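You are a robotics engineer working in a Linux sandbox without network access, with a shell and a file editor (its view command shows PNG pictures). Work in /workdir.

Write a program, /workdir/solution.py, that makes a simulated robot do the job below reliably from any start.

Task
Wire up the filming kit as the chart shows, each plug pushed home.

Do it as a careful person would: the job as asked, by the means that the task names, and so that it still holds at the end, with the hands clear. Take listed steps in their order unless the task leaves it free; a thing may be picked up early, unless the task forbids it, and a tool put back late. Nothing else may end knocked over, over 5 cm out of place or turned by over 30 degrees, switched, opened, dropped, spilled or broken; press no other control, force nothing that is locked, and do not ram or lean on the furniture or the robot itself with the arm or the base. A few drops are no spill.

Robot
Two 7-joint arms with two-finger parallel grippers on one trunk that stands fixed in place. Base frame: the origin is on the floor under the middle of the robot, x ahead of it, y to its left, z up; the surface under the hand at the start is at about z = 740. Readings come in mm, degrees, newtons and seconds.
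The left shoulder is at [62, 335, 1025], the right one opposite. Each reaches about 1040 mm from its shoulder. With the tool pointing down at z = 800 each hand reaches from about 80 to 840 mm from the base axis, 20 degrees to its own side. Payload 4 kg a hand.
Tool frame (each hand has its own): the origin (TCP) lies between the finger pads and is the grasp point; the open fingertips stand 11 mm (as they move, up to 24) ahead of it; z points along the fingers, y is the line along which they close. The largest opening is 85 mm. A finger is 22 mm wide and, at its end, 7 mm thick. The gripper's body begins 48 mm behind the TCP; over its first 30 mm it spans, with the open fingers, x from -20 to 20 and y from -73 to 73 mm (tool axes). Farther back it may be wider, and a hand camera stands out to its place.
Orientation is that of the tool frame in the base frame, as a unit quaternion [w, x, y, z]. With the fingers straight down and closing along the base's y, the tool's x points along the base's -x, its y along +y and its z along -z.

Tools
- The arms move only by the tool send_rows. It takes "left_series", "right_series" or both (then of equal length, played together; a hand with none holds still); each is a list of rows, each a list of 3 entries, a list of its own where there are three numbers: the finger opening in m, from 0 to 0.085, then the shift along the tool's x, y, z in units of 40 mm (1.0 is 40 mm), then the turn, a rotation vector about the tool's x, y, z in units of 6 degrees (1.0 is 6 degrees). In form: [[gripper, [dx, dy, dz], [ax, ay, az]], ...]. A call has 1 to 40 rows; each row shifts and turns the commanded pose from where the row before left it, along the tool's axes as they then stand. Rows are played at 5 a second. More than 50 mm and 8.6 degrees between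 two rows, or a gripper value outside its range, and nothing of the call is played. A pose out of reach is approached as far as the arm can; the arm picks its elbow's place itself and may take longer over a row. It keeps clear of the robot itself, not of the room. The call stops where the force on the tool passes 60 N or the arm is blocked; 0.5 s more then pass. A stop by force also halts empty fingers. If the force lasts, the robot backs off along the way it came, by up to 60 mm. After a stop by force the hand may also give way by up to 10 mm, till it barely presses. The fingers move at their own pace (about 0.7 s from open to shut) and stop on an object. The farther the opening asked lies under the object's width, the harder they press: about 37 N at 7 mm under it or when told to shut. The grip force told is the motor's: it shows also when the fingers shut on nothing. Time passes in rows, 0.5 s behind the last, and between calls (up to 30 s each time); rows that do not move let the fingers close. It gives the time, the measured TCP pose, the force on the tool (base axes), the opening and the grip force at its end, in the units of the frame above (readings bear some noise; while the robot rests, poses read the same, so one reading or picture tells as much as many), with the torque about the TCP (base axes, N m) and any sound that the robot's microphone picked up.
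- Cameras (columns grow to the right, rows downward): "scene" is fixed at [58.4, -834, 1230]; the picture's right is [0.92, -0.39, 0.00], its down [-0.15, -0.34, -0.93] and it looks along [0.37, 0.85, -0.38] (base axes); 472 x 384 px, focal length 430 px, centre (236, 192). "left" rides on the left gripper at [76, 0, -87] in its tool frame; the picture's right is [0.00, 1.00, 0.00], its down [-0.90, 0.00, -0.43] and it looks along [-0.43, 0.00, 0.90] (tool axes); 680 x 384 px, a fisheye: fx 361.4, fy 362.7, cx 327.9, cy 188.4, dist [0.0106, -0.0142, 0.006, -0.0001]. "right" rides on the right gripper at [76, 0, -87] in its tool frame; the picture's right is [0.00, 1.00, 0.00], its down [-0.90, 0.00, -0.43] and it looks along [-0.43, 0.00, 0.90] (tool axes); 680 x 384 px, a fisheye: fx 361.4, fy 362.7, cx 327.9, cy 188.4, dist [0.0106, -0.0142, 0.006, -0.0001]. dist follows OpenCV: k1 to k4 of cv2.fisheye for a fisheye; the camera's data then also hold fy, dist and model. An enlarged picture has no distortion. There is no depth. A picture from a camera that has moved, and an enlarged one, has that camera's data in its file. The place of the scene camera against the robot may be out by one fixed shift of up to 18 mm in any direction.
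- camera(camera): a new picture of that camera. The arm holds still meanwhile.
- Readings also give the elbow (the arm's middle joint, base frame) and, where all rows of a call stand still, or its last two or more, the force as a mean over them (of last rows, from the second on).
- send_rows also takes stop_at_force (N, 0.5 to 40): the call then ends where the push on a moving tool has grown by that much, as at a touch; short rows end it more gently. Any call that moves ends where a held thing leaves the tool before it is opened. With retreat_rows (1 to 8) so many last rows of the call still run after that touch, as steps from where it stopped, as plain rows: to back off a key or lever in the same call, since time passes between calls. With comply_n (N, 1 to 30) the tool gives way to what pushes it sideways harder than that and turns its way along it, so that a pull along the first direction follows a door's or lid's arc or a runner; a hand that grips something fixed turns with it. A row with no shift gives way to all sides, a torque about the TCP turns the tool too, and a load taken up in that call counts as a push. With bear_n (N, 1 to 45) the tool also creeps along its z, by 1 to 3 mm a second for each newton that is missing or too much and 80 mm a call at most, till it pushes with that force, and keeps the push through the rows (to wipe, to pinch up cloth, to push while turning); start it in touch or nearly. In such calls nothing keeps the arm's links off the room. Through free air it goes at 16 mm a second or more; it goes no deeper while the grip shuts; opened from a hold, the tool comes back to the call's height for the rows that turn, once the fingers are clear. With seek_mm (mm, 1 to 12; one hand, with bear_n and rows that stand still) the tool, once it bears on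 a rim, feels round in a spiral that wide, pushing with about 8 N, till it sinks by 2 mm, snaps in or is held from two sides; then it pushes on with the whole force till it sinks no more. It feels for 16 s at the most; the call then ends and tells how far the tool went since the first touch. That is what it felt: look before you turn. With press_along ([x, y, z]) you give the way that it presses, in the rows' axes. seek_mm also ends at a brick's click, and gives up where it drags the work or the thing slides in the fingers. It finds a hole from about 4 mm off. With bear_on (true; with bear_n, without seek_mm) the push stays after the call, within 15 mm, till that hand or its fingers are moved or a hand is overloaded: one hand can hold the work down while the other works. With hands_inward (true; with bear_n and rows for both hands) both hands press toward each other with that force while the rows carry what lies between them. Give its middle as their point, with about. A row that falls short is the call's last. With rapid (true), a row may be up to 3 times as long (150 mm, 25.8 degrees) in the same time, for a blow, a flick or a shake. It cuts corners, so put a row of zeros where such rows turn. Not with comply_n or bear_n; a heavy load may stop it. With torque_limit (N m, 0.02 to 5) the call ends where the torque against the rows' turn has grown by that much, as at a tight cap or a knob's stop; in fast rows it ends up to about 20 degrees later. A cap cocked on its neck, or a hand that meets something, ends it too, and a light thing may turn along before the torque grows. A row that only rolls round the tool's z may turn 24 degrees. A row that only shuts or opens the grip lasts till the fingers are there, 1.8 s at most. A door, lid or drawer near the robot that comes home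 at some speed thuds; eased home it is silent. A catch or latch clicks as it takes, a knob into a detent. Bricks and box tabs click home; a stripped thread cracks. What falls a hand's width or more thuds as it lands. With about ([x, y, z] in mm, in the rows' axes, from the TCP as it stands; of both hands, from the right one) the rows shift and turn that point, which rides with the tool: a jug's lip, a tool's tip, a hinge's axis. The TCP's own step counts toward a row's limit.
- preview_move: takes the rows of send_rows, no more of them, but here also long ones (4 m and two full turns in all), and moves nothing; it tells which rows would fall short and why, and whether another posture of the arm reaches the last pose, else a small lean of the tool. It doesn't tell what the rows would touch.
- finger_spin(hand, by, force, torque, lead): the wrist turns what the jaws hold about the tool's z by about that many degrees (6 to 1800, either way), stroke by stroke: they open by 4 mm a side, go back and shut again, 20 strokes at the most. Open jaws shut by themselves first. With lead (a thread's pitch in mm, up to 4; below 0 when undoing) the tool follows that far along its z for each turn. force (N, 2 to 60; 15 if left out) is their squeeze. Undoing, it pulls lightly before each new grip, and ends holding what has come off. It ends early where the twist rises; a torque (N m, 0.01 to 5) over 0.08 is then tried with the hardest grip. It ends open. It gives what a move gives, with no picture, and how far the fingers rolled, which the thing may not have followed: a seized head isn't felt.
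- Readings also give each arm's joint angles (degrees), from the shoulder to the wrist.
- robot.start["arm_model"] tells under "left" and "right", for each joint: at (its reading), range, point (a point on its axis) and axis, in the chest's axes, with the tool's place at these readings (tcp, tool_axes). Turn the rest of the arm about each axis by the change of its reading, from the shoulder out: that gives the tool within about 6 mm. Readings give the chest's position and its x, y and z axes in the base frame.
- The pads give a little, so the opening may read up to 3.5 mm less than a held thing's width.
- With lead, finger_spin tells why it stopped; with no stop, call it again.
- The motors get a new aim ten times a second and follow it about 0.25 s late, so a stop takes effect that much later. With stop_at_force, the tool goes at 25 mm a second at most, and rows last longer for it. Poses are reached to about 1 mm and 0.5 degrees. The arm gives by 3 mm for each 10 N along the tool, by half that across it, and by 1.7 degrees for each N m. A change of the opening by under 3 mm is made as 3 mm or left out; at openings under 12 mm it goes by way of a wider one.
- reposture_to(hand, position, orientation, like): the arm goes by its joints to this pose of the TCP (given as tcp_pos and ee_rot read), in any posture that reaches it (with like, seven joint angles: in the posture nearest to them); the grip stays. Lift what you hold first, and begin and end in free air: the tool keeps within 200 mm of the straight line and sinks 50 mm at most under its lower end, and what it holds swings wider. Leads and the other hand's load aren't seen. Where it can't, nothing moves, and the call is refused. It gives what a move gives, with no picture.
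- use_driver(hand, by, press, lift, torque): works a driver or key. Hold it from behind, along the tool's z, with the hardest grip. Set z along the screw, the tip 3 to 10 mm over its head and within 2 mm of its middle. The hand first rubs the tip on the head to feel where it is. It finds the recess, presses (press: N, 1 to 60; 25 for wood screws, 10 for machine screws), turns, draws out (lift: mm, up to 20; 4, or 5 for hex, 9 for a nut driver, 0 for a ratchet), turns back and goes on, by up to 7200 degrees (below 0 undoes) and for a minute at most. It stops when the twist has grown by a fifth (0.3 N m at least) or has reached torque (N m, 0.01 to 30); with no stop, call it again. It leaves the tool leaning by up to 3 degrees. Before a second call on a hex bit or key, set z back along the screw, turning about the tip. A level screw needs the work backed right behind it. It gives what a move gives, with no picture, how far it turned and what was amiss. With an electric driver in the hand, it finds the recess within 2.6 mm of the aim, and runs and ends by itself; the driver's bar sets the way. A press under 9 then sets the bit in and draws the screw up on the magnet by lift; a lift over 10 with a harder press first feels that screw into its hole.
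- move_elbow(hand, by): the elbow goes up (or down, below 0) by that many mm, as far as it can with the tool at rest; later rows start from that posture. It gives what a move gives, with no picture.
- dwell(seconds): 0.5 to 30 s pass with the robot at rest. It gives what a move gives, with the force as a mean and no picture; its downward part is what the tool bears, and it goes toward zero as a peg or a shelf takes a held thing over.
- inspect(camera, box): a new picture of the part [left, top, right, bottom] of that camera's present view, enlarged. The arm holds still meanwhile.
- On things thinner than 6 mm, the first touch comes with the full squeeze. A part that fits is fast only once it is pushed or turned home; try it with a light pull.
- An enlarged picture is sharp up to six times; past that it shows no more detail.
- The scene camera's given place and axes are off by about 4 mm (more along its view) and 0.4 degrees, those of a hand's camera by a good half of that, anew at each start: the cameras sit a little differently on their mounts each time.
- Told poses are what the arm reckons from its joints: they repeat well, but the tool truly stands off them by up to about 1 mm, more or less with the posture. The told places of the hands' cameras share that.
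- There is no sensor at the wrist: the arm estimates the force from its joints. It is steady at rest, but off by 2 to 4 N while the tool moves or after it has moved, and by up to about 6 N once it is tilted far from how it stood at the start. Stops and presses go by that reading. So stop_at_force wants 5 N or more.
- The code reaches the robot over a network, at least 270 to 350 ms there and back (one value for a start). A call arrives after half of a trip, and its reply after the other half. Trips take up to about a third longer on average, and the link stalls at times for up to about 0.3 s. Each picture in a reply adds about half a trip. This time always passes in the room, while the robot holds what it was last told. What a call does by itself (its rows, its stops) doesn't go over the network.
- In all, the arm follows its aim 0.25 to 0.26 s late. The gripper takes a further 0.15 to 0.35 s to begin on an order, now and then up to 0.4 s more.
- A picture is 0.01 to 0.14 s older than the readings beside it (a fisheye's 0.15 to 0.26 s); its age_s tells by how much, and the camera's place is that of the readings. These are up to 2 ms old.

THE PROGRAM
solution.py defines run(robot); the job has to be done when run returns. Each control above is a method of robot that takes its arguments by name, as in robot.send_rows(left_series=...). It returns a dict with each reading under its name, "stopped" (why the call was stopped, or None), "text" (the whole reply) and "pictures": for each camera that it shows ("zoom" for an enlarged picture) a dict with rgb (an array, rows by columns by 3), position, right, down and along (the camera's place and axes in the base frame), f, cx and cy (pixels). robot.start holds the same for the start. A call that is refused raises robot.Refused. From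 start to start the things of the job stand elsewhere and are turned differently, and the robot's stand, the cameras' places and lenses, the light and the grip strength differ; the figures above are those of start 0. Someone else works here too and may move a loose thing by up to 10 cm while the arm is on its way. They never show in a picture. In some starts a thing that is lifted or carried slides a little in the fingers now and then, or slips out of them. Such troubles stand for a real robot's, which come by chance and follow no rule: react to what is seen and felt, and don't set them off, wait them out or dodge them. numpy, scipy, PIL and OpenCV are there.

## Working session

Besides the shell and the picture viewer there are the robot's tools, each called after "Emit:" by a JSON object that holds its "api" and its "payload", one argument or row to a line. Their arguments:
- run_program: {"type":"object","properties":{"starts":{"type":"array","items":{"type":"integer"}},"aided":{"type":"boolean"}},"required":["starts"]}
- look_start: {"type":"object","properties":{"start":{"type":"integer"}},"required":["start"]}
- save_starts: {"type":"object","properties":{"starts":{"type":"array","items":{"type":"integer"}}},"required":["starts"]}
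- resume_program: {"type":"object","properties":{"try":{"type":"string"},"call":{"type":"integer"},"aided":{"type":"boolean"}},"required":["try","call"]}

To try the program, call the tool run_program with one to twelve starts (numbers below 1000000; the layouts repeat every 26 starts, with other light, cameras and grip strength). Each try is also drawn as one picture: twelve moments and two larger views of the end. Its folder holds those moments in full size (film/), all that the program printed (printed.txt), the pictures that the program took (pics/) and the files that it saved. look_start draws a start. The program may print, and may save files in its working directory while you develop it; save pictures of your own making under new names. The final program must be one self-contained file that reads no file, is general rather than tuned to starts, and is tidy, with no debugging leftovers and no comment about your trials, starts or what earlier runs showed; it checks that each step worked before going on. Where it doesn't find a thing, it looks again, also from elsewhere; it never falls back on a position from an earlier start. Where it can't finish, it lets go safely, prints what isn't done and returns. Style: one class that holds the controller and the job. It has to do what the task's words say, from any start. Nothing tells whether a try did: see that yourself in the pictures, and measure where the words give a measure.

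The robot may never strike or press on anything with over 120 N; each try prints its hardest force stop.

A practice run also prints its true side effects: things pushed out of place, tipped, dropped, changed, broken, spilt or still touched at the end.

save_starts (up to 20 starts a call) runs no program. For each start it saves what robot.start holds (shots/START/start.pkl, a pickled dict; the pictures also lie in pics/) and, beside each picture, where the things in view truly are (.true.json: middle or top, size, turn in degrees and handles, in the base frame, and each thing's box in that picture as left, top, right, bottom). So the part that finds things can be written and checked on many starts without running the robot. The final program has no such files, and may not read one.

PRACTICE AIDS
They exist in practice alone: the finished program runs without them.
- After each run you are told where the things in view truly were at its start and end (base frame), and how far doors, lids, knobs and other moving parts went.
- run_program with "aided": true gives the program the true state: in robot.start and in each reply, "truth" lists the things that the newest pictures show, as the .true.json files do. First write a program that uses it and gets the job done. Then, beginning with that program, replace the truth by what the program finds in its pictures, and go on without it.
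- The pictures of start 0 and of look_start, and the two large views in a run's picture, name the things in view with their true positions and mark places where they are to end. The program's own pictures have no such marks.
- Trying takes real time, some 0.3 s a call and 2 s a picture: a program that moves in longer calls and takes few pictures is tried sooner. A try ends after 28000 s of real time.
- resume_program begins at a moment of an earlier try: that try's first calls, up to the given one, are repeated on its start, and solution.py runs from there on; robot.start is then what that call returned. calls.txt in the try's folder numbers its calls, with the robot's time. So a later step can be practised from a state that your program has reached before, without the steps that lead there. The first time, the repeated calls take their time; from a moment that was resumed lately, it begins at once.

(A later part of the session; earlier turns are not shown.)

```bash
cd /workdir && cat src/b_vis.py; cat dev/dbg.py dev/opt.py dev/ed.py dev/res.sh; ls runs | tail -30
```

```text
# ---------------------------------------------------------------- pictures

def make_view(picture):
    return SimpleNamespace(rgb=picture["rgb"], eye=np.array(picture["position"], float), focal=picture["f"],
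                           axes=np.array([picture["right"], picture["down"], picture["along"]], float).T,
                           centre=np.array([picture["cx"], picture["cy"]], float))


def project(view, points):
    seen = (np.asarray(points, float) - view.eye) @ view.axes
    return seen[..., :2] / np.maximum(seen[..., 2:], 1e-3) * view.focal + view.centre


def back_project(view, pixels, axis, level):
    """Where the rays of these pixels meet the plane on which coordinate `axis` equals `level`."""
    flat = (np.asarray(pixels, float) - view.centre) / view.focal
    rays = np.concatenate([flat, np.ones_like(flat[..., :1])], -1) @ view.axes.T
    return view.eye + rays * (level - view.eye[axis]) / rays[..., axis:axis + 1]


def at_level(view, point, level):
    """A point moved along its ray to a known height, since one picture tells distances only roughly."""
    return back_project(view, project(view, point), 2, level)


def find_edges(image, pixels, normals, reach):
    """For each pixel, the steepest drop of the image within `reach` along its normal: (places, drops)."""
    steps = np.arange(-reach, reach, 0.5)
    lines = pixels[:, None] + steps[None, :, None] * normals[:, None]
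    profile = map_coordinates(image, [lines[..., 1], lines[..., 0]], order=1, mode="nearest")
    gap = max(2, int(reach / 4))
    drops, steps = profile[:, :-gap] - profile[:, gap:], (steps[:-gap] + steps[gap:]) / 2
    top = drops.max(1)
    weights = np.maximum(drops - 0.5 * top[:, None], 0) + 1e-9
    weights *= np.abs(steps - steps[drops.argmax(1)][:, None]) <= gap / 2 + 1.5
    return pixels + ((weights * steps).sum(1) / weights.sum(1))[:, None] * normals, top


def fit_outline(views, images, outline, pose, spread, reaches):
    """Fit a thing's pose so that its outline lies on the edges of the images.

    `outline(view, pose)` gives points in the thing's frame and their outward normals in the picture; `spread`
    tells how far it may lie off `pose`, along and about its own axes. Gives the pose and the share that fits.
    """
    def moved(change):
        return compose(pose, (change[:3], turn(change[3:], 1.0)))

    def misses(change):
        place, axes = moved(change)
        return np.concatenate([((project(view, place + points @ axes.T) - edges) * normals).sum(1) / scale
                               for view, scale, points, normals, edges in matches])

    def cost(change):
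        miss = misses(change) / (reach / 6)
        return np.r_[np.sign(miss) * np.sqrt(np.log1p(miss ** 2)), 2 * change / np.asarray(spread)]

    change = np.zeros(6)
    for reach in reaches:
        place, axes = moved(change)
        matches, sought = [], 0
        for view, image in zip(views, images):
            scale = view.focal / np.linalg.norm(place - view.eye)
            points, normals = outline(view, (place, axes))
            edges, drops = find_edges(image, project(view, place + points @ axes.T), normals, max(reach * scale, 3))
            clear = drops > 0.04
            matches.append((view, scale, points[clear], normals[clear], edges[clear]))
            sought += len(points)
        change = least_squares(cost, change, method="lm", max_nfev=200).x
    return moved(change), np.sum(np.abs(misses(change)) < 0.25) / max(sought, 1)


def find_plates(view):
    """The middles of the port plates in a picture: light rectangles of the right size at the ports' height."""
    grey = cv2.GaussianBlur(cv2.cvtColor(view.rgb, cv2.COLOR_RGB2GRAY), (0, 0), 0.6)
    found = []
    for level in (60, 75, 90, 110, 135, 160):
        for contour in cv2.findContours((grey > level).astype(np.uint8), cv2.RETR_LIST, cv2.CHAIN_APPROX_NONE)[0]:
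            pixels = contour[:, 0].astype(float)
            cut = pixels.min() < 1 or np.any(pixels.max(0) > np.array(grey.shape[::-1]) - 2)
            if cut or len(pixels) < 24 or cv2.contourArea(contour, True) > 0:
                continue
            face = back_project(view, pixels.mean(0), 2, PORT_Z)[0]
            if face < view.eye[0] + 40:
                continue
            rim = back_project(view, pixels, 0, face)[:, 1:]
            size = np.ptp(rim, axis=0)
            if np.all(np.abs(size / PLATE - 1) < 0.22) and cv2.contourArea(np.float32(rim)) > 0.83 * size.prod():
                found.append(np.r_[face, rim.min(0) + size / 2])
    return found


def merge(points, radius):
    """One point for each cluster of points."""
    merged = []
    while points:
        near = [np.linalg.norm(point - points[0]) < radius for point in points]
        merged.append(np.median([point for point, close in zip(points, near) if close], axis=0))
        points = [point for point, close in zip(points, near) if not close]
    return merged


def fit_plate(views, middle):
    """The middle of a port's plate, and the share of its rim that fits."""
    def rim(view, pose):
        points, outward = [], []
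        for sign, (this, other) in product((-1, 1), ((0, 1), (1, 0))):
            for along in np.linspace(-1, 1, 20) * (PLATE[other] / 2 - 3):
                outward.append(sign * (LEFT, UP)[this])
                points.append(outward[-1] * PLATE[this] / 2 + along * (LEFT, UP)[other])
        points = np.array(points)
        tangents = project(view, pose[0] + points + np.cross(AHEAD, outward)) - project(view, pose[0] + points)
        normals = tangents[:, ::-1] * [1, -1]
        return points, normals / np.linalg.norm(normals, axis=1)[:, None]

    images = [cv2.GaussianBlur(np.float32(cv2.cvtColor(view.rgb, cv2.COLOR_RGB2GRAY)) / 255, (0, 0), 1.0)
              for view in views]
    pose, share = fit_outline(views, images, rim, (middle, np.eye(3)), (8, 8, 8, 0.3, 0.3, 0.3), (4, 2.5, 1.2, 0.6))
    return pose[0], share


def plug_solids(colour):
    """Points whose convex hulls are a plug's body, its strain relief, and what may hide the edges of these."""
    def ring(along, radius):
        angles = np.arange(24) * np.pi / 12
        return np.c_[np.full(24, along), radius * np.cos(angles), radius * np.sin(angles)]

    kind = PLUGS[colour]
    if kind.round:
        radius = kind.wide / 2 - 0.05
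        body = np.vstack([ring(HALF_BODY, radius), ring(0.8 - HALF_BODY, radius), ring(-HALF_BODY, radius - 0.8)])
    else:
        ball = np.array(list(product(range(3), repeat=3))[1:], float)
        corner = [HALF_BODY, kind.wide / 2, kind.thick / 2] + 1.5 * (ball / np.linalg.norm(ball, axis=1)[:, None] - 1)
        body = np.vstack([corner * signs for signs in product((-1, 1), repeat=3)])
    solids = [body, np.vstack([ring(-15, RELIEF / 2), ring(-25, 3.0)]), np.vstack([ring(-25, 2.6), ring(-45, 4.5)])]
    if colour == "white":
        solids.append(np.array(list(product((HALF_BODY, HALF_BODY + kind.tip), (-4.2, 4.2), (-1.3, 1.3)))))
    return solids


def fit_plug(views, colour, pose, spread, gripped=False):
    """A plug's pose from its silhouette, and the share of the silhouette that fits."""
    solids = plug_solids(colour)

    def silhouette(view, pose):
        scale = view.focal / np.linalg.norm(pose[0] - view.eye)
        pixels = [np.float32(project(view, pose[0] + solid @ pose[1].T)) for solid in solids]
        hulls = [cv2.convexHull(part, returnPoints=False)[:, 0] for part in pixels]
        points, normals = [], []
        for part in (0, 1):
            loop = np.r_[hulls[part], hulls[part][0]]
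            sides = np.diff(pixels[part][loop], axis=0)
            lengths = np.linalg.norm(sides, axis=1) + 1e-9
            runs = np.r_[0, np.cumsum(lengths)]
            for run in np.arange(0.3 * scale, runs[-1], 0.7 * scale):
                side = np.searchsorted(runs, run) - 1
                share = (run - runs[side]) / lengths[side]
                pixel = pixels[part][loop[side]] + share * sides[side]
                point = solids[part][loop[side]] * (1 - share) + solids[part][loop[side + 1]] * share
                normal = sides[side, ::-1] * [1, -1] / lengths[side]
                covered = any(cv2.pointPolygonTest(pixels[other][hulls[other]], pixel.tolist(), True) > -0.5 * scale
                              for other in range(len(solids)) if other != part)
                in_pads = gripped and part == 0 and abs(normal[0]) > 0.7 and abs(point[0]) < HALF_BODY - 2
                if not (covered or in_pads):
                    points.append(point)
                    normals.append(normal)
        return np.reshape(points, (-1, 3)), np.reshape(normals, (-1, 2))

    def tint(view):
        red, green, blue = np.moveaxis(cv2.GaussianBlur(np.float32(view.rgb), (0, 0), 1.0), -1, 0)
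        return {"red": (red - np.maximum(green, blue)) / (red + 25),
                "yellow": (np.minimum(red, 1.3 * green) - blue) / (red + 25),
                "blue": (blue - red) / (blue + 25),
                "white": red / (128 if gripped else 255)}[colour]

    return fit_outline(views, [tint(view) for view in views], silhouette, pose, spread, (4, 2.5, 1.5, 0.8, 0.5))


def map_table(view, low, high, level, bare):
    """A plan of the table between two corners, a pixel a mm, telling where each lead's colour shows.

    `bare` is the box (low and high corner) in which the table's own colour is sampled.
    """
    low, high = np.floor(low), np.ceil(high)
    xs, ys = np.meshgrid(np.arange(low[0], high[0]), np.arange(low[1], high[1]), indexing="ij")
    pixels = np.float32(project(view, np.dstack([xs, ys, np.full_like(xs, level)])))
    blur = max(0.5, 0.4 * view.focal / (view.eye[2] - level))
    plan = cv2.remap(cv2.GaussianBlur(np.float32(view.rgb), (0, 0), blur), pixels, None, cv2.INTER_LINEAR) + 1
    lit = plan.max(2) > 50
    sample = lit & (xs > bare[0][0]) & (xs < bare[1][0]) & (ys > bare[0][1]) & (ys < bare[1][1])
    usual = np.median(plan[sample] if sample.sum() > 200 else plan.reshape(-1, 3), axis=0)
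    red, green, blue = np.moveaxis(plan / usual, -1, 0)
    table = lit & (np.abs(red / blue - 1) < 0.13) & (np.abs(green / blue - 1) < 0.1) & (green > 0.5)
    shade = np.inf
    for _ in range(2):
        table &= green < 1.1 * shade
        total, count = (cv2.GaussianBlur(np.float32(layer), (0, 0), 18) + 0.02 for layer in (green * table, table))
        shade = total / count
    pale = (red > 1.04 * blue) | (plan.min(2) > 225)
    leads = {"red": (green < 0.62 * red) & (blue > 0.6 * green) & (red > 0.35),
             "yellow": (blue < 0.66 * red) & (blue < 0.7 * green) & (green > 0.62 * red) & (red > 0.45),
             "blue": (red < 0.7 * blue) & (blue > 0.3),
             "white": (green > 1.1 * shade) & (blue > 1.02 * shade) & pale & (red < 1.4 * blue)}
    return SimpleNamespace(low=low, eye=view.eye, leads=leads, table=table)


def look_up(plan, layer, points):
    """A layer of a plan at base-frame points; 0 off the plan."""
    cells = np.moveaxis(np.asarray(points)[..., :2] - plan.low, -1, 0)
    return map_coordinates(layer, cells.reshape(2, -1), np.float32, order=1).reshape(cells.shape[1:])


def other_leads(plan, colour):
    return np.any([mask for name, mask in plan.leads.items() if name != colour], axis=0)


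def lead_layer(plan, colour):
    """A layer that is 1 where a lead shows, and a half where another lead may hide it."""
    hidden = cv2.dilate(np.uint8(other_leads(plan, colour)), np.ones((3, 3)))
    return cv2.GaussianBlur(np.float32(np.where(plan.leads[colour], 1.0, 0.5 * hidden)), (0, 0), 0.8)


def find_plugs(plan, colour):
    """The plugs of one colour on a plan, best first: a body of the right size with a cable at one end."""
    kind, own, shown = PLUGS[colour], plan.leads[colour], lead_layer(plan, colour)
    cells = np.argwhere(cv2.blur(shown * (cv2.blur(np.float32(own), (15, 15)) > 0.15), (7, 7)) > 0.6)
    cells = cells[cells.sum(1) % 2 == 0] + plan.low
    edge = kind.wide / 2
    features = ((1.0, product(np.linspace(-12, 12, 7), (2 - edge, 0, edge - 2))),
                (0.6, product((-19, -23, -27), (0,))),
                (-0.5, product((-9, 0, 9), (-edge - 4.5, edge + 4.5))),
                (-0.4, product((-24, -29), (-7.5, 7.5))),
                (-0.6, product((19, 23, 27) if colour != "white" else (26, 29), (-2, 0, 2))))
    features = [(weight, np.array(list(spots), float)) for weight, spots in features]
    yaws = np.arange(-180, 180, 7.5)
    scores = np.zeros((len(cells), len(yaws)))
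    for index, yaw in enumerate(yaws if len(cells) else ()):
        axes = turn(UP, yaw)[:2, :2]
        for weight, spots in features:
            scores[:, index] += weight * look_up(plan, shown, cells[:, None] + spots @ axes.T).mean(1) / 1.6
    plugs = []
    while scores.size and scores.max() > 0.7:
        cell, index = np.unravel_index(scores.argmax(), scores.shape)
        place = np.r_[cells[cell], TABLE_Z + kind.thick / 2]
        plugs.append(SimpleNamespace(colour=colour, pose=(place, turn(UP, yaws[index])), score=scores.max()))
        apart = (cells - cells[cell]) @ plugs[-1].pose[1][:2, :2]
        scores[(np.abs(apart[:, 0] + 10) < 34) & (np.abs(apart[:, 1]) < edge + 3)] = 0
    return plugs


def trace(plan, colour, start, yaw):
    """Points along a cable, TRACE_STEP apart, from a start on it and at first toward `yaw`, as far as it shows."""
    shown, bends = lead_layer(plan, colour), np.arange(-45, 46, 5)
    points, sure, doubt = [np.r_[start[:2], TABLE_Z + 2]], 1, 0.0
    while len(points) * TRACE_STEP < CABLE + 100 and doubt < 4:
        ways = np.c_[np.cos(np.radians(yaw + bends)), np.sin(np.radians(yaw + bends)), 0 * bends]
        ahead = look_up(plan, shown, points[-1] + ways[:, None] * np.arange(3, 16, 2)[:, None]).mean(1)
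        best = np.argmax(ahead - 0.004 * np.abs(bends))
        points.append(points[-1] + TRACE_STEP * ways[best])
        yaw, here = yaw + bends[best], look_up(plan, shown, points[-1:])[0]
        sure, doubt = (len(points), 0.0) if here > 0.6 else (sure, doubt + 1 - here)
    return np.array(points[:sure])


def settle(plan, colour, stretch):
    """The pose of a stretch of cable on a plan, sought round where it was expected; and how much of it shows."""
    options = [compose(stretch, (LEFT * aside, turn(UP, bend)))
               for aside, bend in product(sorted(range(-12, 13), key=abs), range(-20, 21, 5))]
    lines = np.array([place + np.outer(np.arange(-14, 15, 2), axes[:, 0]) for place, axes in options])
    shares = look_up(plan, cv2.GaussianBlur(lead_layer(plan, colour), (0, 0), 1.2), lines).mean(1)
    best = np.argmax(shares - 0.01 * np.linalg.norm(lines.mean(1) - stretch[0], axis=1))
    return options[best], shares[best]


# ======== DEV HOOKS
import builtins, pickle, time, traceback
np.set_printoptions(precision=1, suppress=True, linewidth=200)
W = [None]
def print(*a, **k):
    with open('log.txt', 'a') as f: builtins.print(f"{W[0].reply['clock']:.0f}" if W[0] else '', *a, file=f, **k)
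def true_plug(colour, near):
    T = [t for t in W[0].truth if t['name'] == colour + ' plug']
    if not T: return ''
    cs = [np.array(t['centre']) + turn(UP, t['yaw'] + 90)[:, 0] * (10 - PLUGS[colour].tip) / 2 for t in T]
    i = int(np.argmin([np.linalg.norm(c - near) for c in cs]))
    return f"T{cs[i]} {wrap(T[i]['yaw'] + 90):.0f} {T[i]['tilt']}"
def ps(p): return f"{p[0]} {Rotation.from_matrix(p[1]).as_euler('ZYX', degrees=True)}"
def hook(name, after=None, before=None):
    old = getattr(Wiring, name)
    def new(self, *a, **k):
        if before: before(self, *a, **k)
        r = old(self, *a, **k)
        if after: after(self, r, *a, **k)
        return r
    new.__name__ = name
    setattr(Wiring, name, new)
def enlarge(self, hand, box):
    r = self.robot.inspect(camera=hand, box=[int(side) for side in box]); self.truth = r.get('truth', []); self.npic += 1
    v = make_view(r['pictures']['zoom']); cv2.imwrite(f'z{self.npic:03d}.png', v.rgb[:, :, ::-1])
    pickle.dump(dict(eye=v.eye, focal=v.focal, axes=v.axes, centre=v.centre, truth=self.truth, tool=self.pose(hand), hand=hand), open(f'z{self.npic:03d}.pkl', 'wb'))
    return v
Wiring.enlarge = enlarge; Wiring.npic = 0; Wiring.truth = []; Wiring.ncall = 0
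_fit_plug = fit_plug
def fit_plug(views, colour, pose, spread, gripped=False):
    r = _fit_plug(views, colour, pose, spread, gripped)
    return r
hook('__init__', lambda s, r, *a: W.__setitem__(0, s))
hook('survey', lambda s, r: print('survey', r, s.face, s.middle))
hook('choose', lambda s, r, plans: print(f'STEP z{s.npic} c{s.stepcall}', r and (round(r.cost), r.action.__name__, *r.mark), 'edge', s.edge))
hook('take_plug', before=lambda s, plug, g, due, plans: print('  take', g.hand, f'head {heading(plug.pose[1]):.0f} score {plug.score:.2f}', plug.port, due))
hook('come_down', lambda s, r, g: print('  down', f'w {s.width(g.hand)} yaw {heading(g.tool[1]):.0f} open {g.opening:.0f} cost {g.cost:.0f} sq {g.square}', s.pose(g.hand)[0] - g.tool[0], s.reply['stopped'] or '', np.round(s.reply[g.hand + '_joint angles']), swivel(s, g.hand)))
hook('sight_port', lambda s, r, h, p: print(f'  port z{s.npic}', s.sighted[h, p], s.sighted[h, p] - s.ports[p]))
hook('close_look', lambda s, r, p, g: print('  close', f'z{s.npic}', ps(p.pose), f'sh {r:.2f}', true_plug(p.colour, p.pose[0])))
hook('look_in_hand', lambda s, r, h, c, held, *a, **k: print(f'  inhand z{s.npic} w {s.width(h)}', r[0][0], 'd', ps(compose(invert(held), r[0])), f'sh {r[1]:.2f}', compose(s.pose(h), r[0])[0], true_plug(c, s.pose(h)[0])))
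hook('gap_at', lambda s, r, h, p, c: print(f'  gap {p}', r if r is None else round(r, 2), f'z{s.npic}', true_plug(c, s.ports[p])))
hook('set_down', before=lambda s, h, c, t: print('  set_down w', s.width(h), s.pose(h)[0], round(heading(s.pose(h)[1])), '->', t[0], round(heading(t[1]))))
hook('reposture', lambda s, r, h: print('  reposture', h, s.pose(h)[0], swivel(s, h)))
def swivel(s, h):
    p, R = s.pose(h); S = SHOULDER * [1, SIDE[h], 1]; u = p - R[:, 2] * WRIST_TO_TCP - S; u /= np.linalg.norm(u); e = s.reply[h + '_elbow'] - S
    a = UP - u[2] * u; a /= np.linalg.norm(a); return round(np.degrees(np.arctan2(SIDE[h] * e @ np.cross(a, u), e @ a)))
hook('follow', lambda s, r, h, poses, **k: r or k.get('stop_at_force') == 7 or print('  SHORT', h, poses[-1][0], round(heading(poses[-1][1])), s.pose(h)[0], round(heading(s.pose(h)[1])), np.round(s.reply[h + '_joint angles']), s.reply['stopped'], s.reply[h + '_ft_force'], swivel(s, h), s.reply['text'][:200].replace('\n', ' ')))
def pushed(s, h, f):
    print('   push', (s.pose(h)[0] - s.ref).round(1), (np.array(s.reply[h + '_ft_force']) - s.f0).round(0), 'SNAP' * ('heard' in s.reply['text']), f, s.reply['stopped'] or '')
Wiring.pushed = pushed
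def lined(s, r, h, tool):
    s.f0 = np.array(s.reply[h + '_ft_force']); s.ref = tool[0] + AHEAD * (s.tip + 3); print('   lined', s.pose(h)[0] - s.ref, r[0] - tool[0])
hook('line_up', lined)
hook('plug_in', before=lambda s, h, c, p, held: setattr(s, 'tip', PLUGS[c].tip))
hook('push_from_behind', lambda s, r, p, gap: print('   behind end w', s.width(s.seated[p].hand)), lambda s, p, gap: print('   behind', round(gap, 1)))
hook('let_go', before=lambda s, h: s.opening[h] == 0 and print('  let_go', s.pose(h)[0], s.width(h)))
hook('drag_out', before=lambda s, c, plan, strand: print('  strand', len(strand), strand[0][:2], strand[len(strand) // 2][:2], strand[-1][:2]))
hook('hoist', before=lambda s, h, c: print('  hoist'))
hook('take_out', before=lambda s, p: print('  take_out'))
hook('route', lambda s, r, h, a, b, m, sw=360: r or sw < 360 or print('  no route', h, a[0], round(heading(a[1])), b[0], round(heading(b[1]))))
class Counted:
    def __init__(s, robot, n): s.r, s.n, s.start, s.Refused = robot, n, robot.start, robot.Refused
    def __getattr__(s, name):
        def call(**k):
            r = getattr(s.r, name)(**k); s.n += 1; return r
        return call
def dump(s, stray):
    s.stepcall = s.robot.n
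    d = {k: v for k, v in s.__dict__.items() if k not in ('robot', 'reply', 'start', 'lens', 'truth')}
    d['start'] = {k: s.start[k] for k in ('arm_model', 'chest axes', 'chest position')}
    d['lens'] = {h: SimpleNamespace(**{**vars(l), 'rgb': np.zeros(l.rgb.shape[:2] + (0,))}) for h, l in s.lens.items()}
    d['reply'] = {k: v for k, v in s.reply.items() if k not in ('pictures', 'truth')}
    pickle.dump(d, open(f'state_{s.robot.n}.pkl', 'wb'))
hook('next_step', before=dump)
STATE = None; FIRST = None
def run(robot):
    try:
        if STATE:
            import base64
            w = W[0] = Wiring.__new__(Wiring); w.__dict__.update(pickle.loads(base64.b64decode(STATE)))
            w.robot = Counted(robot, w.stepcall); Wiring.survey = lambda s: FIRST and FIRST(s)
            w.run()
        else: Wiring(Counted(robot, 0)).run()
    except Exception: print(traceback.format_exc())
    builtins.print(open('log.txt').read().split('\n')[-2][:110])
MOST_STEPS=30

def sub(path, old, new, count=1):
    s=open(path).read()
    assert s.count(old)>=1, (path, old[:60])
    open(path,'w').write(s.replace(old,new,count))
def marks(path, start, end, new):
    s=open(path).read(); i=s.index(start); j=s.index(end,i)
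    open(path,'w').write(s[:i]+new+s[j:])
A,B,C,D,Ee,G='src/a_head.py','src/b_vis.py','src/c_ctl.py','src/d_job.py','src/e_plug.py','dev/dbg.py'
#!/bin/bash
# res.sh rundir call steps [python line]
cd /workdir
{ echo "STATE='$(base64 -w0 runs/$1/state_$2.pkl)'"; echo "MOST_STEPS=$3"; echo "$4"; } > dev/opt.py
./build.sh dev/dbg.py dev/opt.py
011_start15
011_start17
011_start2
011_start3
011_start7
012_start0
012_start10
012_start13
012_start3
012_start5
012_start8
013_start0
013_start10
013_start13
013_start14
013_start16
013_start8
014_start0
014_start11
014_start14
014_start16
014_start17
014_start8
015_start0
015_start11
015_start14
015_start16
015_start18
015_start20
016_start20
```

```bash
cd /workdir && ls runs/015_start20 | head -20; cut -c1-220 runs/015_start20/log.txt | grep -v "push\|lined" | head -150
```

```text
calls.txt
film
film.png
log.txt
pics
printed.txt
solution.py
state_107.pkl
state_125.pkl
state_143.pkl
state_161.pkl
state_179.pkl
state_195.pkl
state_210.pkl
state_22.pkl
state_228.pkl
state_246.pkl
state_262.pkl
state_279.pkl
state_294.pkl
17   reposture right [ 419.8 -300.1 1130.5] 39
29   reposture left [ 420.2  300.1 1130. ] 38
34 survey None 550.2071638000932 27.45005509010486
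39 STEP z4 c6 (-9, 'drag_out', 'yellow', array([542., -21., 746.]), None) edge 252.5
39   strand 90 [542. -21.] [ 465.8 -199. ] [539.7 -11. ]
56   down w 2.8 yaw 30 open 18 cost 6 sq False [ 1.1  0.9 -0.1]  [ -7.  50. -48. 121. -84. -32. -82.] 36
56   set_down w 2.8 [ 481.5 -118.3  767. ] 30 -> [289.3 -58.9 767. ] 30
85 STEP z7 c22 (-68, 'take_plug', 'yellow', array([486., -57., 746.]), 'right') edge 252.5
85   take right head 53 score 0.99 RECEIVER OUT True
93   port z8 [ 547.3 -301.3  790. ] [-2.9  0.4  0. ]
100   close z10 [486.5 -58.3 746. ] [54.3  0.   0. ] sh 0.88 T[485.8 -56.6 746. ] 54 90
110   down w 12.1 yaw 54 open 26 cost 0 sq True [-0.  -0.1  0.5]  [-12.  62. -63. 114. -91. -41. -47.] 53
110   inhand z11 w 12.1 [-0.5 -0.3 23.7] d [-2.6 -0.4 -0. ] [-0.2 -3.3 -0. ] sh 0.90 [485.3 -60.6 746. ] T[486.8 -57.6 746. ] 54 90
127   inhand z12 w 12.1 [-0.8 -1.  23.8] d [ 0.3 -0.6 -0. ] [-0.1 -4.5 -0. ] sh 0.84 [ 493.7 -302.2  789.6] T[ 497. -301.  790.] 0 90
161   gap RECEIVER OUT 0.83 z13 T[ 535. -300.  790.] 0 90
170 STEP z15 c64 (3, 'take_plug', 'yellow', array([375.,  22., 746.]), 'right') edge 252.5
170   take right head 105 score 0.99 CAMERA MIC True
177   port z16 [ 547.2 -140.7  790. ] [-3.  -0.1  0. ]
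185   close z18 [376.7  21.9 746. ] [102.   0.   0.] sh 0.95 T[376.4  22.  746. ] 102 90
194   down w 12.1 yaw 102 open 26 cost 0 sq True [ 0.5 -0.2  0. ]  [  -6.   72.  -74.  111. -104.  -49.    3.] 67
194   inhand z19 w 12.1 [-0.1 -0.2 23. ] d [-3.4 -0.6  0. ] [ 0.2 -3.8 -0. ] sh 0.88 [378.1  18.7 746. ] T[376.4  22.  746. ] 102 90
208   inhand z20 w 12.1 [ 0.2 -0.9 22.9] d [-0.2 -0.7  0. ] [0.  0.6 0. ] sh 0.77 [ 492.7 -141.3  789.5] T[ 496. -140.  789.] 1 90
242   gap CAMERA MIC 1.49 z21 T[ 534. -140.  790.] 0 90
251 STEP z23 c107 (111, 'take_plug', 'blue', array([492., 215., 746.]), 'left') edge 252.5
251   take left head -68 score 1.00 MONITOR VIDEO False
262   close z25 [492.5 213.3 746. ] [-64.9   0.    0. ] sh 0.74 T[491.2 213.5 746. ] -65 90
272   down w 21.1 yaw -50 open 41 cost 4 sq True [0.5 0.1 0.1]  [-33.  56. -57. 122. -94. -29. -34.] 45
272   set_down w 21.1 [485.9 221.9 767.7] -50 -> [452.3 113.3 767.7] -86
297 STEP z27 c125 (167, 'take_plug', 'red', array([ 325., -124.,  746.]), 'right') edge 252.5
297   take right head 82 score 0.95 LIGHT POWER False
310   close z29 [ 327.8 -122.9  746. ] [78.4  0.   0. ] sh 0.93 T[ 327. -123.  746.] 79 90
320   down w 12.1 yaw 78 open 21 cost 10 sq False [-0.1 -0.1  0.6]  [-26.  69. -77. 140. -81. -50. -40.] 67
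320   set_down w 12.1 [ 325.5 -133.8  768.2] 78 -> [445.8 -56.5 768.2] 53
346 STEP z31 c143 (159, 'take_plug', 'red', array([452., -49., 746.]), 'right') edge 252.5
346   take right head 53 score 0.96 LIGHT POWER False
356   close z33 [452.2 -48.5 748.8] [55.6 10.8  0. ] sh 0.87 T[452. -48. 749.] 55 79
366   down w 12.1 yaw 56 open 26 cost 0 sq True [ 0.1  0.8 -0.2]  [-11.  63. -67. 119. -86. -45. -54.] 56
366   set_down w 12.1 [446.  -56.8 767.4] 56 -> [ 418.9 -148.8  767.2] 7
390 STEP z35 c161 (160, 'take_plug', 'red', array([350., -63., 746.]), 'right') edge 252.5
390   take right head 105 score 0.98 LIGHT POWER False
402   close z37 [352.  -64.3 746. ] [109.6   0.    0. ] sh 0.97 T[351. -64. 746.] 110 90
411   down w 12.1 yaw 110 open 26 cost 0 sq True [0.1 0.4 0.4]  [-19.  90. -95. 121. -95. -74.   9.] 94
411   set_down w 12.1 [355.8 -74.3 768. ] 110 -> [ 422.5 -176.6  768. ] 21
436 STEP z39 c179 (167, 'take_plug', 'red', array([ 424., -137.,  746.]), 'right') edge 252.5
436   take right head 60 score 0.93 LIGHT POWER False
445   close z40 [ 422.5 -139.1  746. ] [57.1  0.   0. ] sh 1.00 T[ 423. -136.  746.] 57 90
445   no route right [ 420.1 -143.4  836.8] 60 [ 420.3 -146.2  836.9] 72
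452   reposture right [ 420.1 -300.2 1129.9] 39
463   down w 11.5 yaw 72 open 27 cost 31 sq False [ 0.4 -0.  -0.8]  [-44.  77. -71. 133. -68. -32. -29.] 69
463 Setback: no room to set the plug down.
463   let_go [ 420.7 -146.2  766.1] 11.5
468 Setback: it has to be tried anew.
476 STEP z42 c195 (198, 'drag_out', 'red', array([ 432., -171.,  746.]), None) edge 252.5
476   strand 99 [ 432. -171.] [ 316.3 -340.9] [ 442.7 -164.3]
493   down w 2.5 yaw 94 open 18 cost 6 sq False [0.5 0.1 0.5]  [ -58.   83.  -88.  129. -103.  -66.   26.] 84
493   set_down w 2.5 [ 366.2 -289.9  767.6] 94 -> [ 342.8 -379.9  767. ] 94
517 STEP z45 c210 (187, 'take_plug', 'red', array([ 386., -231.,  746.]), 'right') edge 252.5
517   take right head 45 score 0.84 LIGHT POWER False
528   close z47 [ 387.5 -232.5  746. ] [46.9  0.   0. ] sh 0.70 T[ 387. -231.  751.] 47 86
538   down w 11.5 yaw 62 open 32 cost 33 sq False [ 1.1 -0.3  6.8]  [-45.  59. -68. 138. -85. -35. -31.] 54
538   set_down w 11.5 [ 383.4 -242.5  774.4] 62 -> [ 387.8 -182.3  774.4] 59
559 STEP z49 c228 (180, 'take_plug', 'red', array([ 387., -168.,  746.]), 'right') edge 252.5
559   take right head 68 score 0.92 LIGHT POWER False
572   close z51 [ 390.2 -166.4  746. ] [64.  0.  0.] sh 0.89 T[ 389. -166.  746.] 64 90
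586   down w 23.9 yaw 109 open 51 cost 23 sq False [-0.5 -0.  -0.5]  [ -36.   81.  -85.  120. -105.  -63.   28.] 81
586   set_down w 23.9 [ 391.1 -170.3  767.1] 109 -> [ 409.8 -275.4  767.4] 53
610 STEP z53 c246 (166, 'take_plug', 'red', array([ 414., -263.,  746.]), 'right') edge 252.5
610   take right head 53 score 0.85 LIGHT POWER False
620   close z55 [ 414.2 -261.4  746. ] [51.8  0.   0. ] sh 0.91 T[ 414. -260.  746.] 52 90
634   down w 17.7 yaw 67 open 32 cost 4 sq True [-0.1  0.2  0.7]  [-54.  75. -82. 131. -92. -54. -10.] 74
634 Setback: no room to set the plug down.
634   let_go [ 409.7 -271.4  768.3] 17.7
639 Setback: it has to be tried anew.
646 STEP z57 c262 (163, 'take_plug', 'red', array([ 404., -293.,  746.]), 'right') edge 252.5
646   take right head 45 score 0.87 LIGHT POWER False
656   close z59 [ 403.  -295.1  747.8] [52.6  7.1  0. ] sh 0.39 T[ 406. -291.  746.] 54 90
666   down w 9.6 yaw 53 open 26 cost 0 sq True [ 4.1 28.8 57.2] stopped in row 1 (right hand): the force on the tool passed its limit at 561 N (the readings are from after the stop); the commanded pose is now the measure
666 Setback: no room to set the plug down.
666   let_go [ 400.4 -275.1  824.8] 9.6
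674 Setback: it has to be tried anew.
682 STEP z61 c279 (127, 'drag_out', 'red', array([ 473., -277.,  746.]), None) edge 252.0
682   strand 100 [ 473. -277.] [ 317.1 -398.9] [ 387. -172.]
696   down w 2.8 yaw 15 open 18 cost 6 sq False [-0.5 -0.1 -0.1]  [-33.  49. -53. 138. -65. -36. -99.] 39
696   set_down w 2.8 [ 434.5 -286.2  767. ] 15 -> [ 412.9 -196.2  767.1] 15
718 STEP z64 c294 (186, 'take_plug', 'red', array([ 453., -186.,  746.]), 'right') edge 252.5
718   take right head 22 score 1.00 LIGHT POWER False
728   close z66 [ 452.5 -185.1  746. ] [22.  0.  0.] sh 0.95 T[ 452. -184.  747.] 22 86
738   down w 12.1 yaw 22 open 26 cost 0 sq True [ 0.3 -0.  -0.1]  [ -15.   48.  -49.  133.  -71.  -34. -100.] 35
738   set_down w 12.1 [ 442.6 -189.3  767.5] 22 -> [446.7 -56.6 767.5] 57
763 STEP z68 c312 (160, 'take_plug', 'red', array([403., -58., 746.]), 'right') edge 252.5
763   take right head 75 score 0.99 LIGHT POWER False
774   close z70 [403.9 -58.8 746. ] [76.8  0.   0. ] sh 0.97 T[403. -58. 746.] 77 90
784   down w 12.1 yaw 77 open 26 cost 0 sq True [ 0.1 -0.   0.8]  [-11.  55. -57. 123. -96. -28. -27.] 45
784   set_down w 12.1 [401.4 -69.6 768.4] 77 -> [ 320.2 -239.7  768.4] -135
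817 STEP z72 c330 (161, 'take_plug', 'red', array([ 303., -242.,  746.]), 'right') edge 252.5
817   take right head -142 score 0.93 LIGHT POWER False
832   close z74 [ 304.9 -239.2  746. ] [-143.4    0.     0. ] sh 0.98 T[ 306. -239.  746.] -143 90
841   down w 12.1 yaw -143 open 26 cost 0 sq True [-0.6 -0.2 -0.2]  [ -19.   82.  -86.  119. -113.  -92.  118.] 82
841   set_down w 12.1 [ 313.2 -232.8  767.4] -143 -> [320.3 -79.5 767.4] 137
871 STEP z76 c348 (160, 'take_plug', 'red', array([310., -77., 746.]), 'right') edge 252.5
871   take right head 135 score 1.00 LIGHT POWER False
884   close z78 [312.9 -75.2 746. ] [132.7   0.    0. ] sh 0.98 T[312. -75. 746.] 133 90
895   down w 11.5 yaw 133 open 26 cost 0 sq True [-0.2 -0.1  0.3]  [ -16.   69.  -74.  120. -116.  -50.   43.] 65
895   set_down w 11.5 [320.2 -83.4 767.9] 133 -> [319.7 -80.9 767.9] 132
917 STEP z80 c366 (188, 'take_plug', 'red', array([310., -73., 746.]), 'left') edge 252.5
917   take left head 128 score 1.00 LIGHT POWER False
933   close z82 [310.7 -73.7 746. ] [129.7   0.    0. ] sh 0.94 T[312. -72. 746.] 129 90
942   down w 12.1 yaw 130 open 26 cost 0 sq True [ 0.1 -0.3  0.7]  [  28.   80.  -76.   72. -119.  -94.  133.] 73
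942   set_down w 12.1 [317.9 -82.5 768.3] 130 -> [ 322.  -128.7  768.3] 148
968 STEP z84 c384 (190, 'take_plug', 'red', array([ 310., -121.,  746.]), 'left') edge 252.5
968   take left head 142 score 0.95 LIGHT POWER False
983   close z86 [ 312.  -123.2  746. ] [144.2   0.    0. ] sh 0.91 T[ 313. -122.  746.] 144 90
993   down w 11.5 yaw 144 open 26 cost 0 sq True [-0.5  0.2  0.5]  [  32.   80.  -75.   62. -122.  -93.  125.] 73
993   set_down w 11.5 [ 320.5 -129.4  768.1] 144 -> [ 322.6 -175.3  768.1] 166
1019 STEP z88 c402 (160, 'take_plug', 'red', array([ 414., -103.,  746.]), 'right') edge 252.5
1019   take right head 90 score 0.99 LIGHT POWER False
1030   close z90 [ 415.9 -104.9  748.9] [87.8 11.2  0. ] sh 0.93 T[ 415. -104.  749.] 87 79
1040   down w 12.1 yaw 73 open 32 cost 4 sq True [ 0.9  0.5 -0.4]  [  -9.   46.  -40.  126. -109.  -12.  -15.] 29
1040   set_down w 12.1 [ 413.5 -115.   767.2] 73 -> [ 325.6 -201.4  767.2] 161
1068 STEP z92 c420 (206, 'drag_out', 'red', array([ 315., -188.,  746.]), None) edge 252.5
1068   strand 102 [ 315. -188.] [ 453.  -344.9] [ 313.6 -157. ]
1090   down w 3.1 yaw -26 open 24 cost 7 sq False [0.4 0.  0. ]  [  67.   39.   39.  142. -124.    7. -120.] -23
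1090   set_down w 3.1 [ 361.2 -210.9  767.1] -26 -> [ 414.  -210.9  767.1] -26
1110 STEP z95 c435 (168, 'take_plug', 'red', array([ 454., -253.,  746.]), 'right') edge 252.5
1110   take right head -38 score 0.78 LIGHT POWER False
1124 Setback: the plug is not where it was seen.
1126 Setback: it has to be tried anew.
1133 STEP z99 c446 (191, 'take_plug', 'red', array([ 419., -222.,  746.]), 'right') edge 252.0
1133   take right head 135 score 0.79 LIGHT POWER False
1144   close z101 [ 425.9 -226.1  747.1] [-34.5   4.2   0. ] sh 0.38 T[ 362. -189.  753.] 154 90
1157   down w 4.7 yaw -5 open 39 cost 18 sq False [ 0.5 -0.4 -0.1]  [ -23.   82.  -89.  137.  -77.  -93. -119.] 85
1157 Setback: the fingers shut on nothing.
1157   let_go [ 415.4 -225.6  767.5] 4.7
1162 Setback: it has to be tried anew.
1169 STEP z103 c462 (202, 'take_plug', 'red', array([ 446., -248.,  746.]), 'left') edge 252.5
1169   take left head -38 score 0.79 LIGHT POWER False
1181   close z105 [ 414.  -219.5  749.2] [145.9 -12.4   0. ] sh 0.25 T[ 359. -195.  752.] 156 88
1192   down w 3.7 yaw -19 open 32 cost 22 sq False [ 0.8 -0.1 -0.1]  [  46.   60.  -34.   78. -118.  -50.  -86.] 30
1192 Setback: the fingers shut on nothing.
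1192   let_go [ 410.9 -218.3  767.5] 3.7
1196 Setback: it has to be tried anew.
1205 STEP z107 c478 (200, 'take_plug', 'red', array([ 357., -173.,  746.]), 'right') edge 252.5
1205   take right head 142 score 0.76 LIGHT POWER False
1216   close z109 [ 360.2 -170.3  746. ] [137.4   0.    0. ] sh 0.71 T[ 361. -171.  747.] 135 88
1226   down w 2.8 yaw 92 open 51 cost 27 sq False [2.3 0.5 6.3]  [-38.  83. -90. 131. -95. -65.  -1.] 86
1226 Setback: the fingers shut on nothing.
1226   let_go [ 362.6 -173.9  773.9] 2.8
1227   SHORT right [ 362.6 -173.9  768.8] 92 [ 362.2 -174.2  774.5] 92 [-38.  83. -90. 131. -95. -65.  -1.] stopped in row 1 (right hand): the force on the tool changed by as much as was asked; the commanded pose now lie
1231 Setback: it has to be tried anew.
1239 STEP z111 c494 (232, 'take_plug', 'red', array([ 335., -193.,  746.]), 'left') edge 251.5
```

```bash
cd /workdir && cat dev/off.py dev/sum.py dev/pk.py; cat runs/016_start20/printed.txt | head -40; cat dev/x1.py
```

```text
# offline: run choose() on saved overviews
import sys,pickle,time,numpy as np,cv2
from types import SimpleNamespace
g={}; exec(''.join(open(f'src/{n}.py').read() for n in('a_head','b_vis','c_ctl','d_job')).replace('PLUG_IN\n',open('src/e_plug.py').read()),g)
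np.set_printoptions(precision=0,suppress=True)
def view(d,n):
    P=pickle.load(open(f'runs/{d}/z{n:03d}.pkl','rb')); return SimpleNamespace(rgb=cv2.imread(f'runs/{d}/z{n:03d}.png')[:,:,::-1].copy(),eye=P['eye'],focal=P['focal'],axes=P['axes'],centre=P['centre']),P
def setup(d,n):
    l=[l for l in open(f'runs/{d}/log.txt') if 'survey' in l][0].split()
    w=g['Wiring'].__new__(g['Wiring']); w.face,w.middle=float(l[-2]),float(l[-1]); w.edge=w.face-298
    offs=np.array([340,210,150,35,-35,-145,-195,-245,-355.]); w.ports={p:np.array([w.face,w.middle-offs.mean()+o,790]) for p,o in zip(g['PORTS'],offs)}
    w.failures=[]; w.opening=dict(left=85,right=85); w.seated={}
    plans=[]
    for k in (n-1,n):
        v,P=view(d,k); y=P['tool'][0][1]
        plans.append(w.plan_of(v,(-np.inf,y-390),(np.inf,y+390),745)); w.trim(plans[-1]); plans[-1].view=v
        for t in P['truth']:
            if 'plug' in t['name'] and abs(t['centre'][2]-790)<5:
                for p,q in w.ports.items():
                    if np.linalg.norm(q-t['centre'])<25: w.seated[p]=1
    return w,plans
if __name__=='__main__':
    ims=[]
    for a in sys.argv[1:]:
        d,n=a.split(':'); w,plans=setup(d,int(n)); t=time.time(); s=w.choose(plans)
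        print(a,round(time.time()-t,1),s and (round(s.cost),s.action.__name__,s.mark, s.arguments[2] if s.action.__name__=='take_plug' else ''))
        for plan in plans:
            im=plan.view.rgb[:,:,::-1].copy()
            for c in g['CHART']:
                plugs=w.loose_ends(c,plans)
                S=[g['trace'](plan,c,p.pose[0]-25*p.pose[1][:,0],g['heading'](p.pose[1])+180) for p in plugs if p.plan is plan]
                if len(plugs)<len(w.free_ports(c)): S+=[s for p,s in w.lost_ends(c,plugs,plans) if p is plan]
                for s in S:
                    px=g['project'](plan.view,s+[0,0,3]).astype(int)
                    for q in px[::2]: cv2.circle(im,tuple(map(int,q)),1,(0,255,0),-1)
                    cv2.circle(im,tuple(map(int,px[0])),5,(255,0,255),1); cv2.circle(im,tuple(map(int,px[-1])),4,(0,0,0),2)
            ims.append(im[60:380])
    cv2.imwrite('v/a.png',np.vstack([np.hstack(ims[i:i+2]) for i in range(0,len(ims),2)]))
import sys,re
for f in sys.argv[1:]:
    out=f.split('/')[1]+': '
    for l in open(f):
        if 'STEP' in l:
            m=re.search(r"'(\w+)', '(\w+)'",l); out+=f" | {l.split()[0]} "+(m[2][0].upper()+m[1][0] if m else '?')
        elif ' take ' in l: out+=l.split()[2][0]
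        elif ' lined ' in l: out+=' L'
        elif ' behind ' in l and 'end' not in l: out+=' B'
        elif 'SNAP' in l: out+='!'+f"{-float(re.findall(r'\[([^\]]*)\]',l)[1].split()[0]):.0f}"
        elif 'set_down' in l: out+=' mv'
        elif 'SHORT' in l: out+=' SHORT'
        elif ' reposture' in l and int(l.split()[0])>35: out+=' REPOST'
        elif ' gap ' in l:
            g=re.search(r' (\S+) z\d+',l)[1]
            if g=='None' or float(g)>2: out+=f' gap={g}'
        elif 'Setback' in l and 'anew' not in l: out+=' <'+l.split('Setback')[1][2:62].strip()+'>'
        elif 'Error' in l or 'done' in l or 'All eight' in l: out+=' ## '+l.strip()[:120]
    print(out)
import sys,pickle; sys.path.insert(0,'dev')
from mt import mont
ims=[list(pickle.load(open(f,'rb'))['pictures'].values())[0]['rgb'][:,:,::-1] if f.endswith('pkl') else f for f in sys.argv[4:]]
mont(ims,int(sys.argv[2]),sys.argv[1],float(sys.argv[3]))
[396.7, -304.2, 767.8] 26.0 [1.4, 0.6, 0.1]
20 20.1 [396.7, -304.4, 768.0] [1.3, 0.7, 0.1] 0.0 None None
16 16.1 [396.7, -304.4, 768.0] [1.4, 0.7, 0.2] 0.2 None None
13 14.9 [396.7, -304.4, 768.0] [1.4, 0.6, 0.1] 5.1 None None
9 12.7 [396.5, -303.9, 769.0] [-0.2, 1.0, 2.9] 12.6 None None
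0 2.8 [396.9, -305.4, 771.4] [0.7, -2.6, 9.8] 26.8 None None
import numpy as np, cv2
def run(robot):
    print(robot.start['right_tcp_pos'], robot.start['right_width'], robot.start['right_ft_force'])
    def pic(n):
        r=robot.inspect(camera='right',box=[200,100,460,360]); cv2.imwrite(n+'.png',r['pictures']['zoom']['rgb'][:,:,::-1])
    pic('a0')
    for i,w in enumerate((20,16,13,9,0)):
        r=robot.send_rows(right_series=[[w/1000,[0,0,0],[0,0,0]]])
        print(w,r['right_width'],r['right_tcp_pos'],r['right_ft_force'],r['right_gripper_force'],r['stopped'],r.get('heard')); pic(f'a{i+1}')
```

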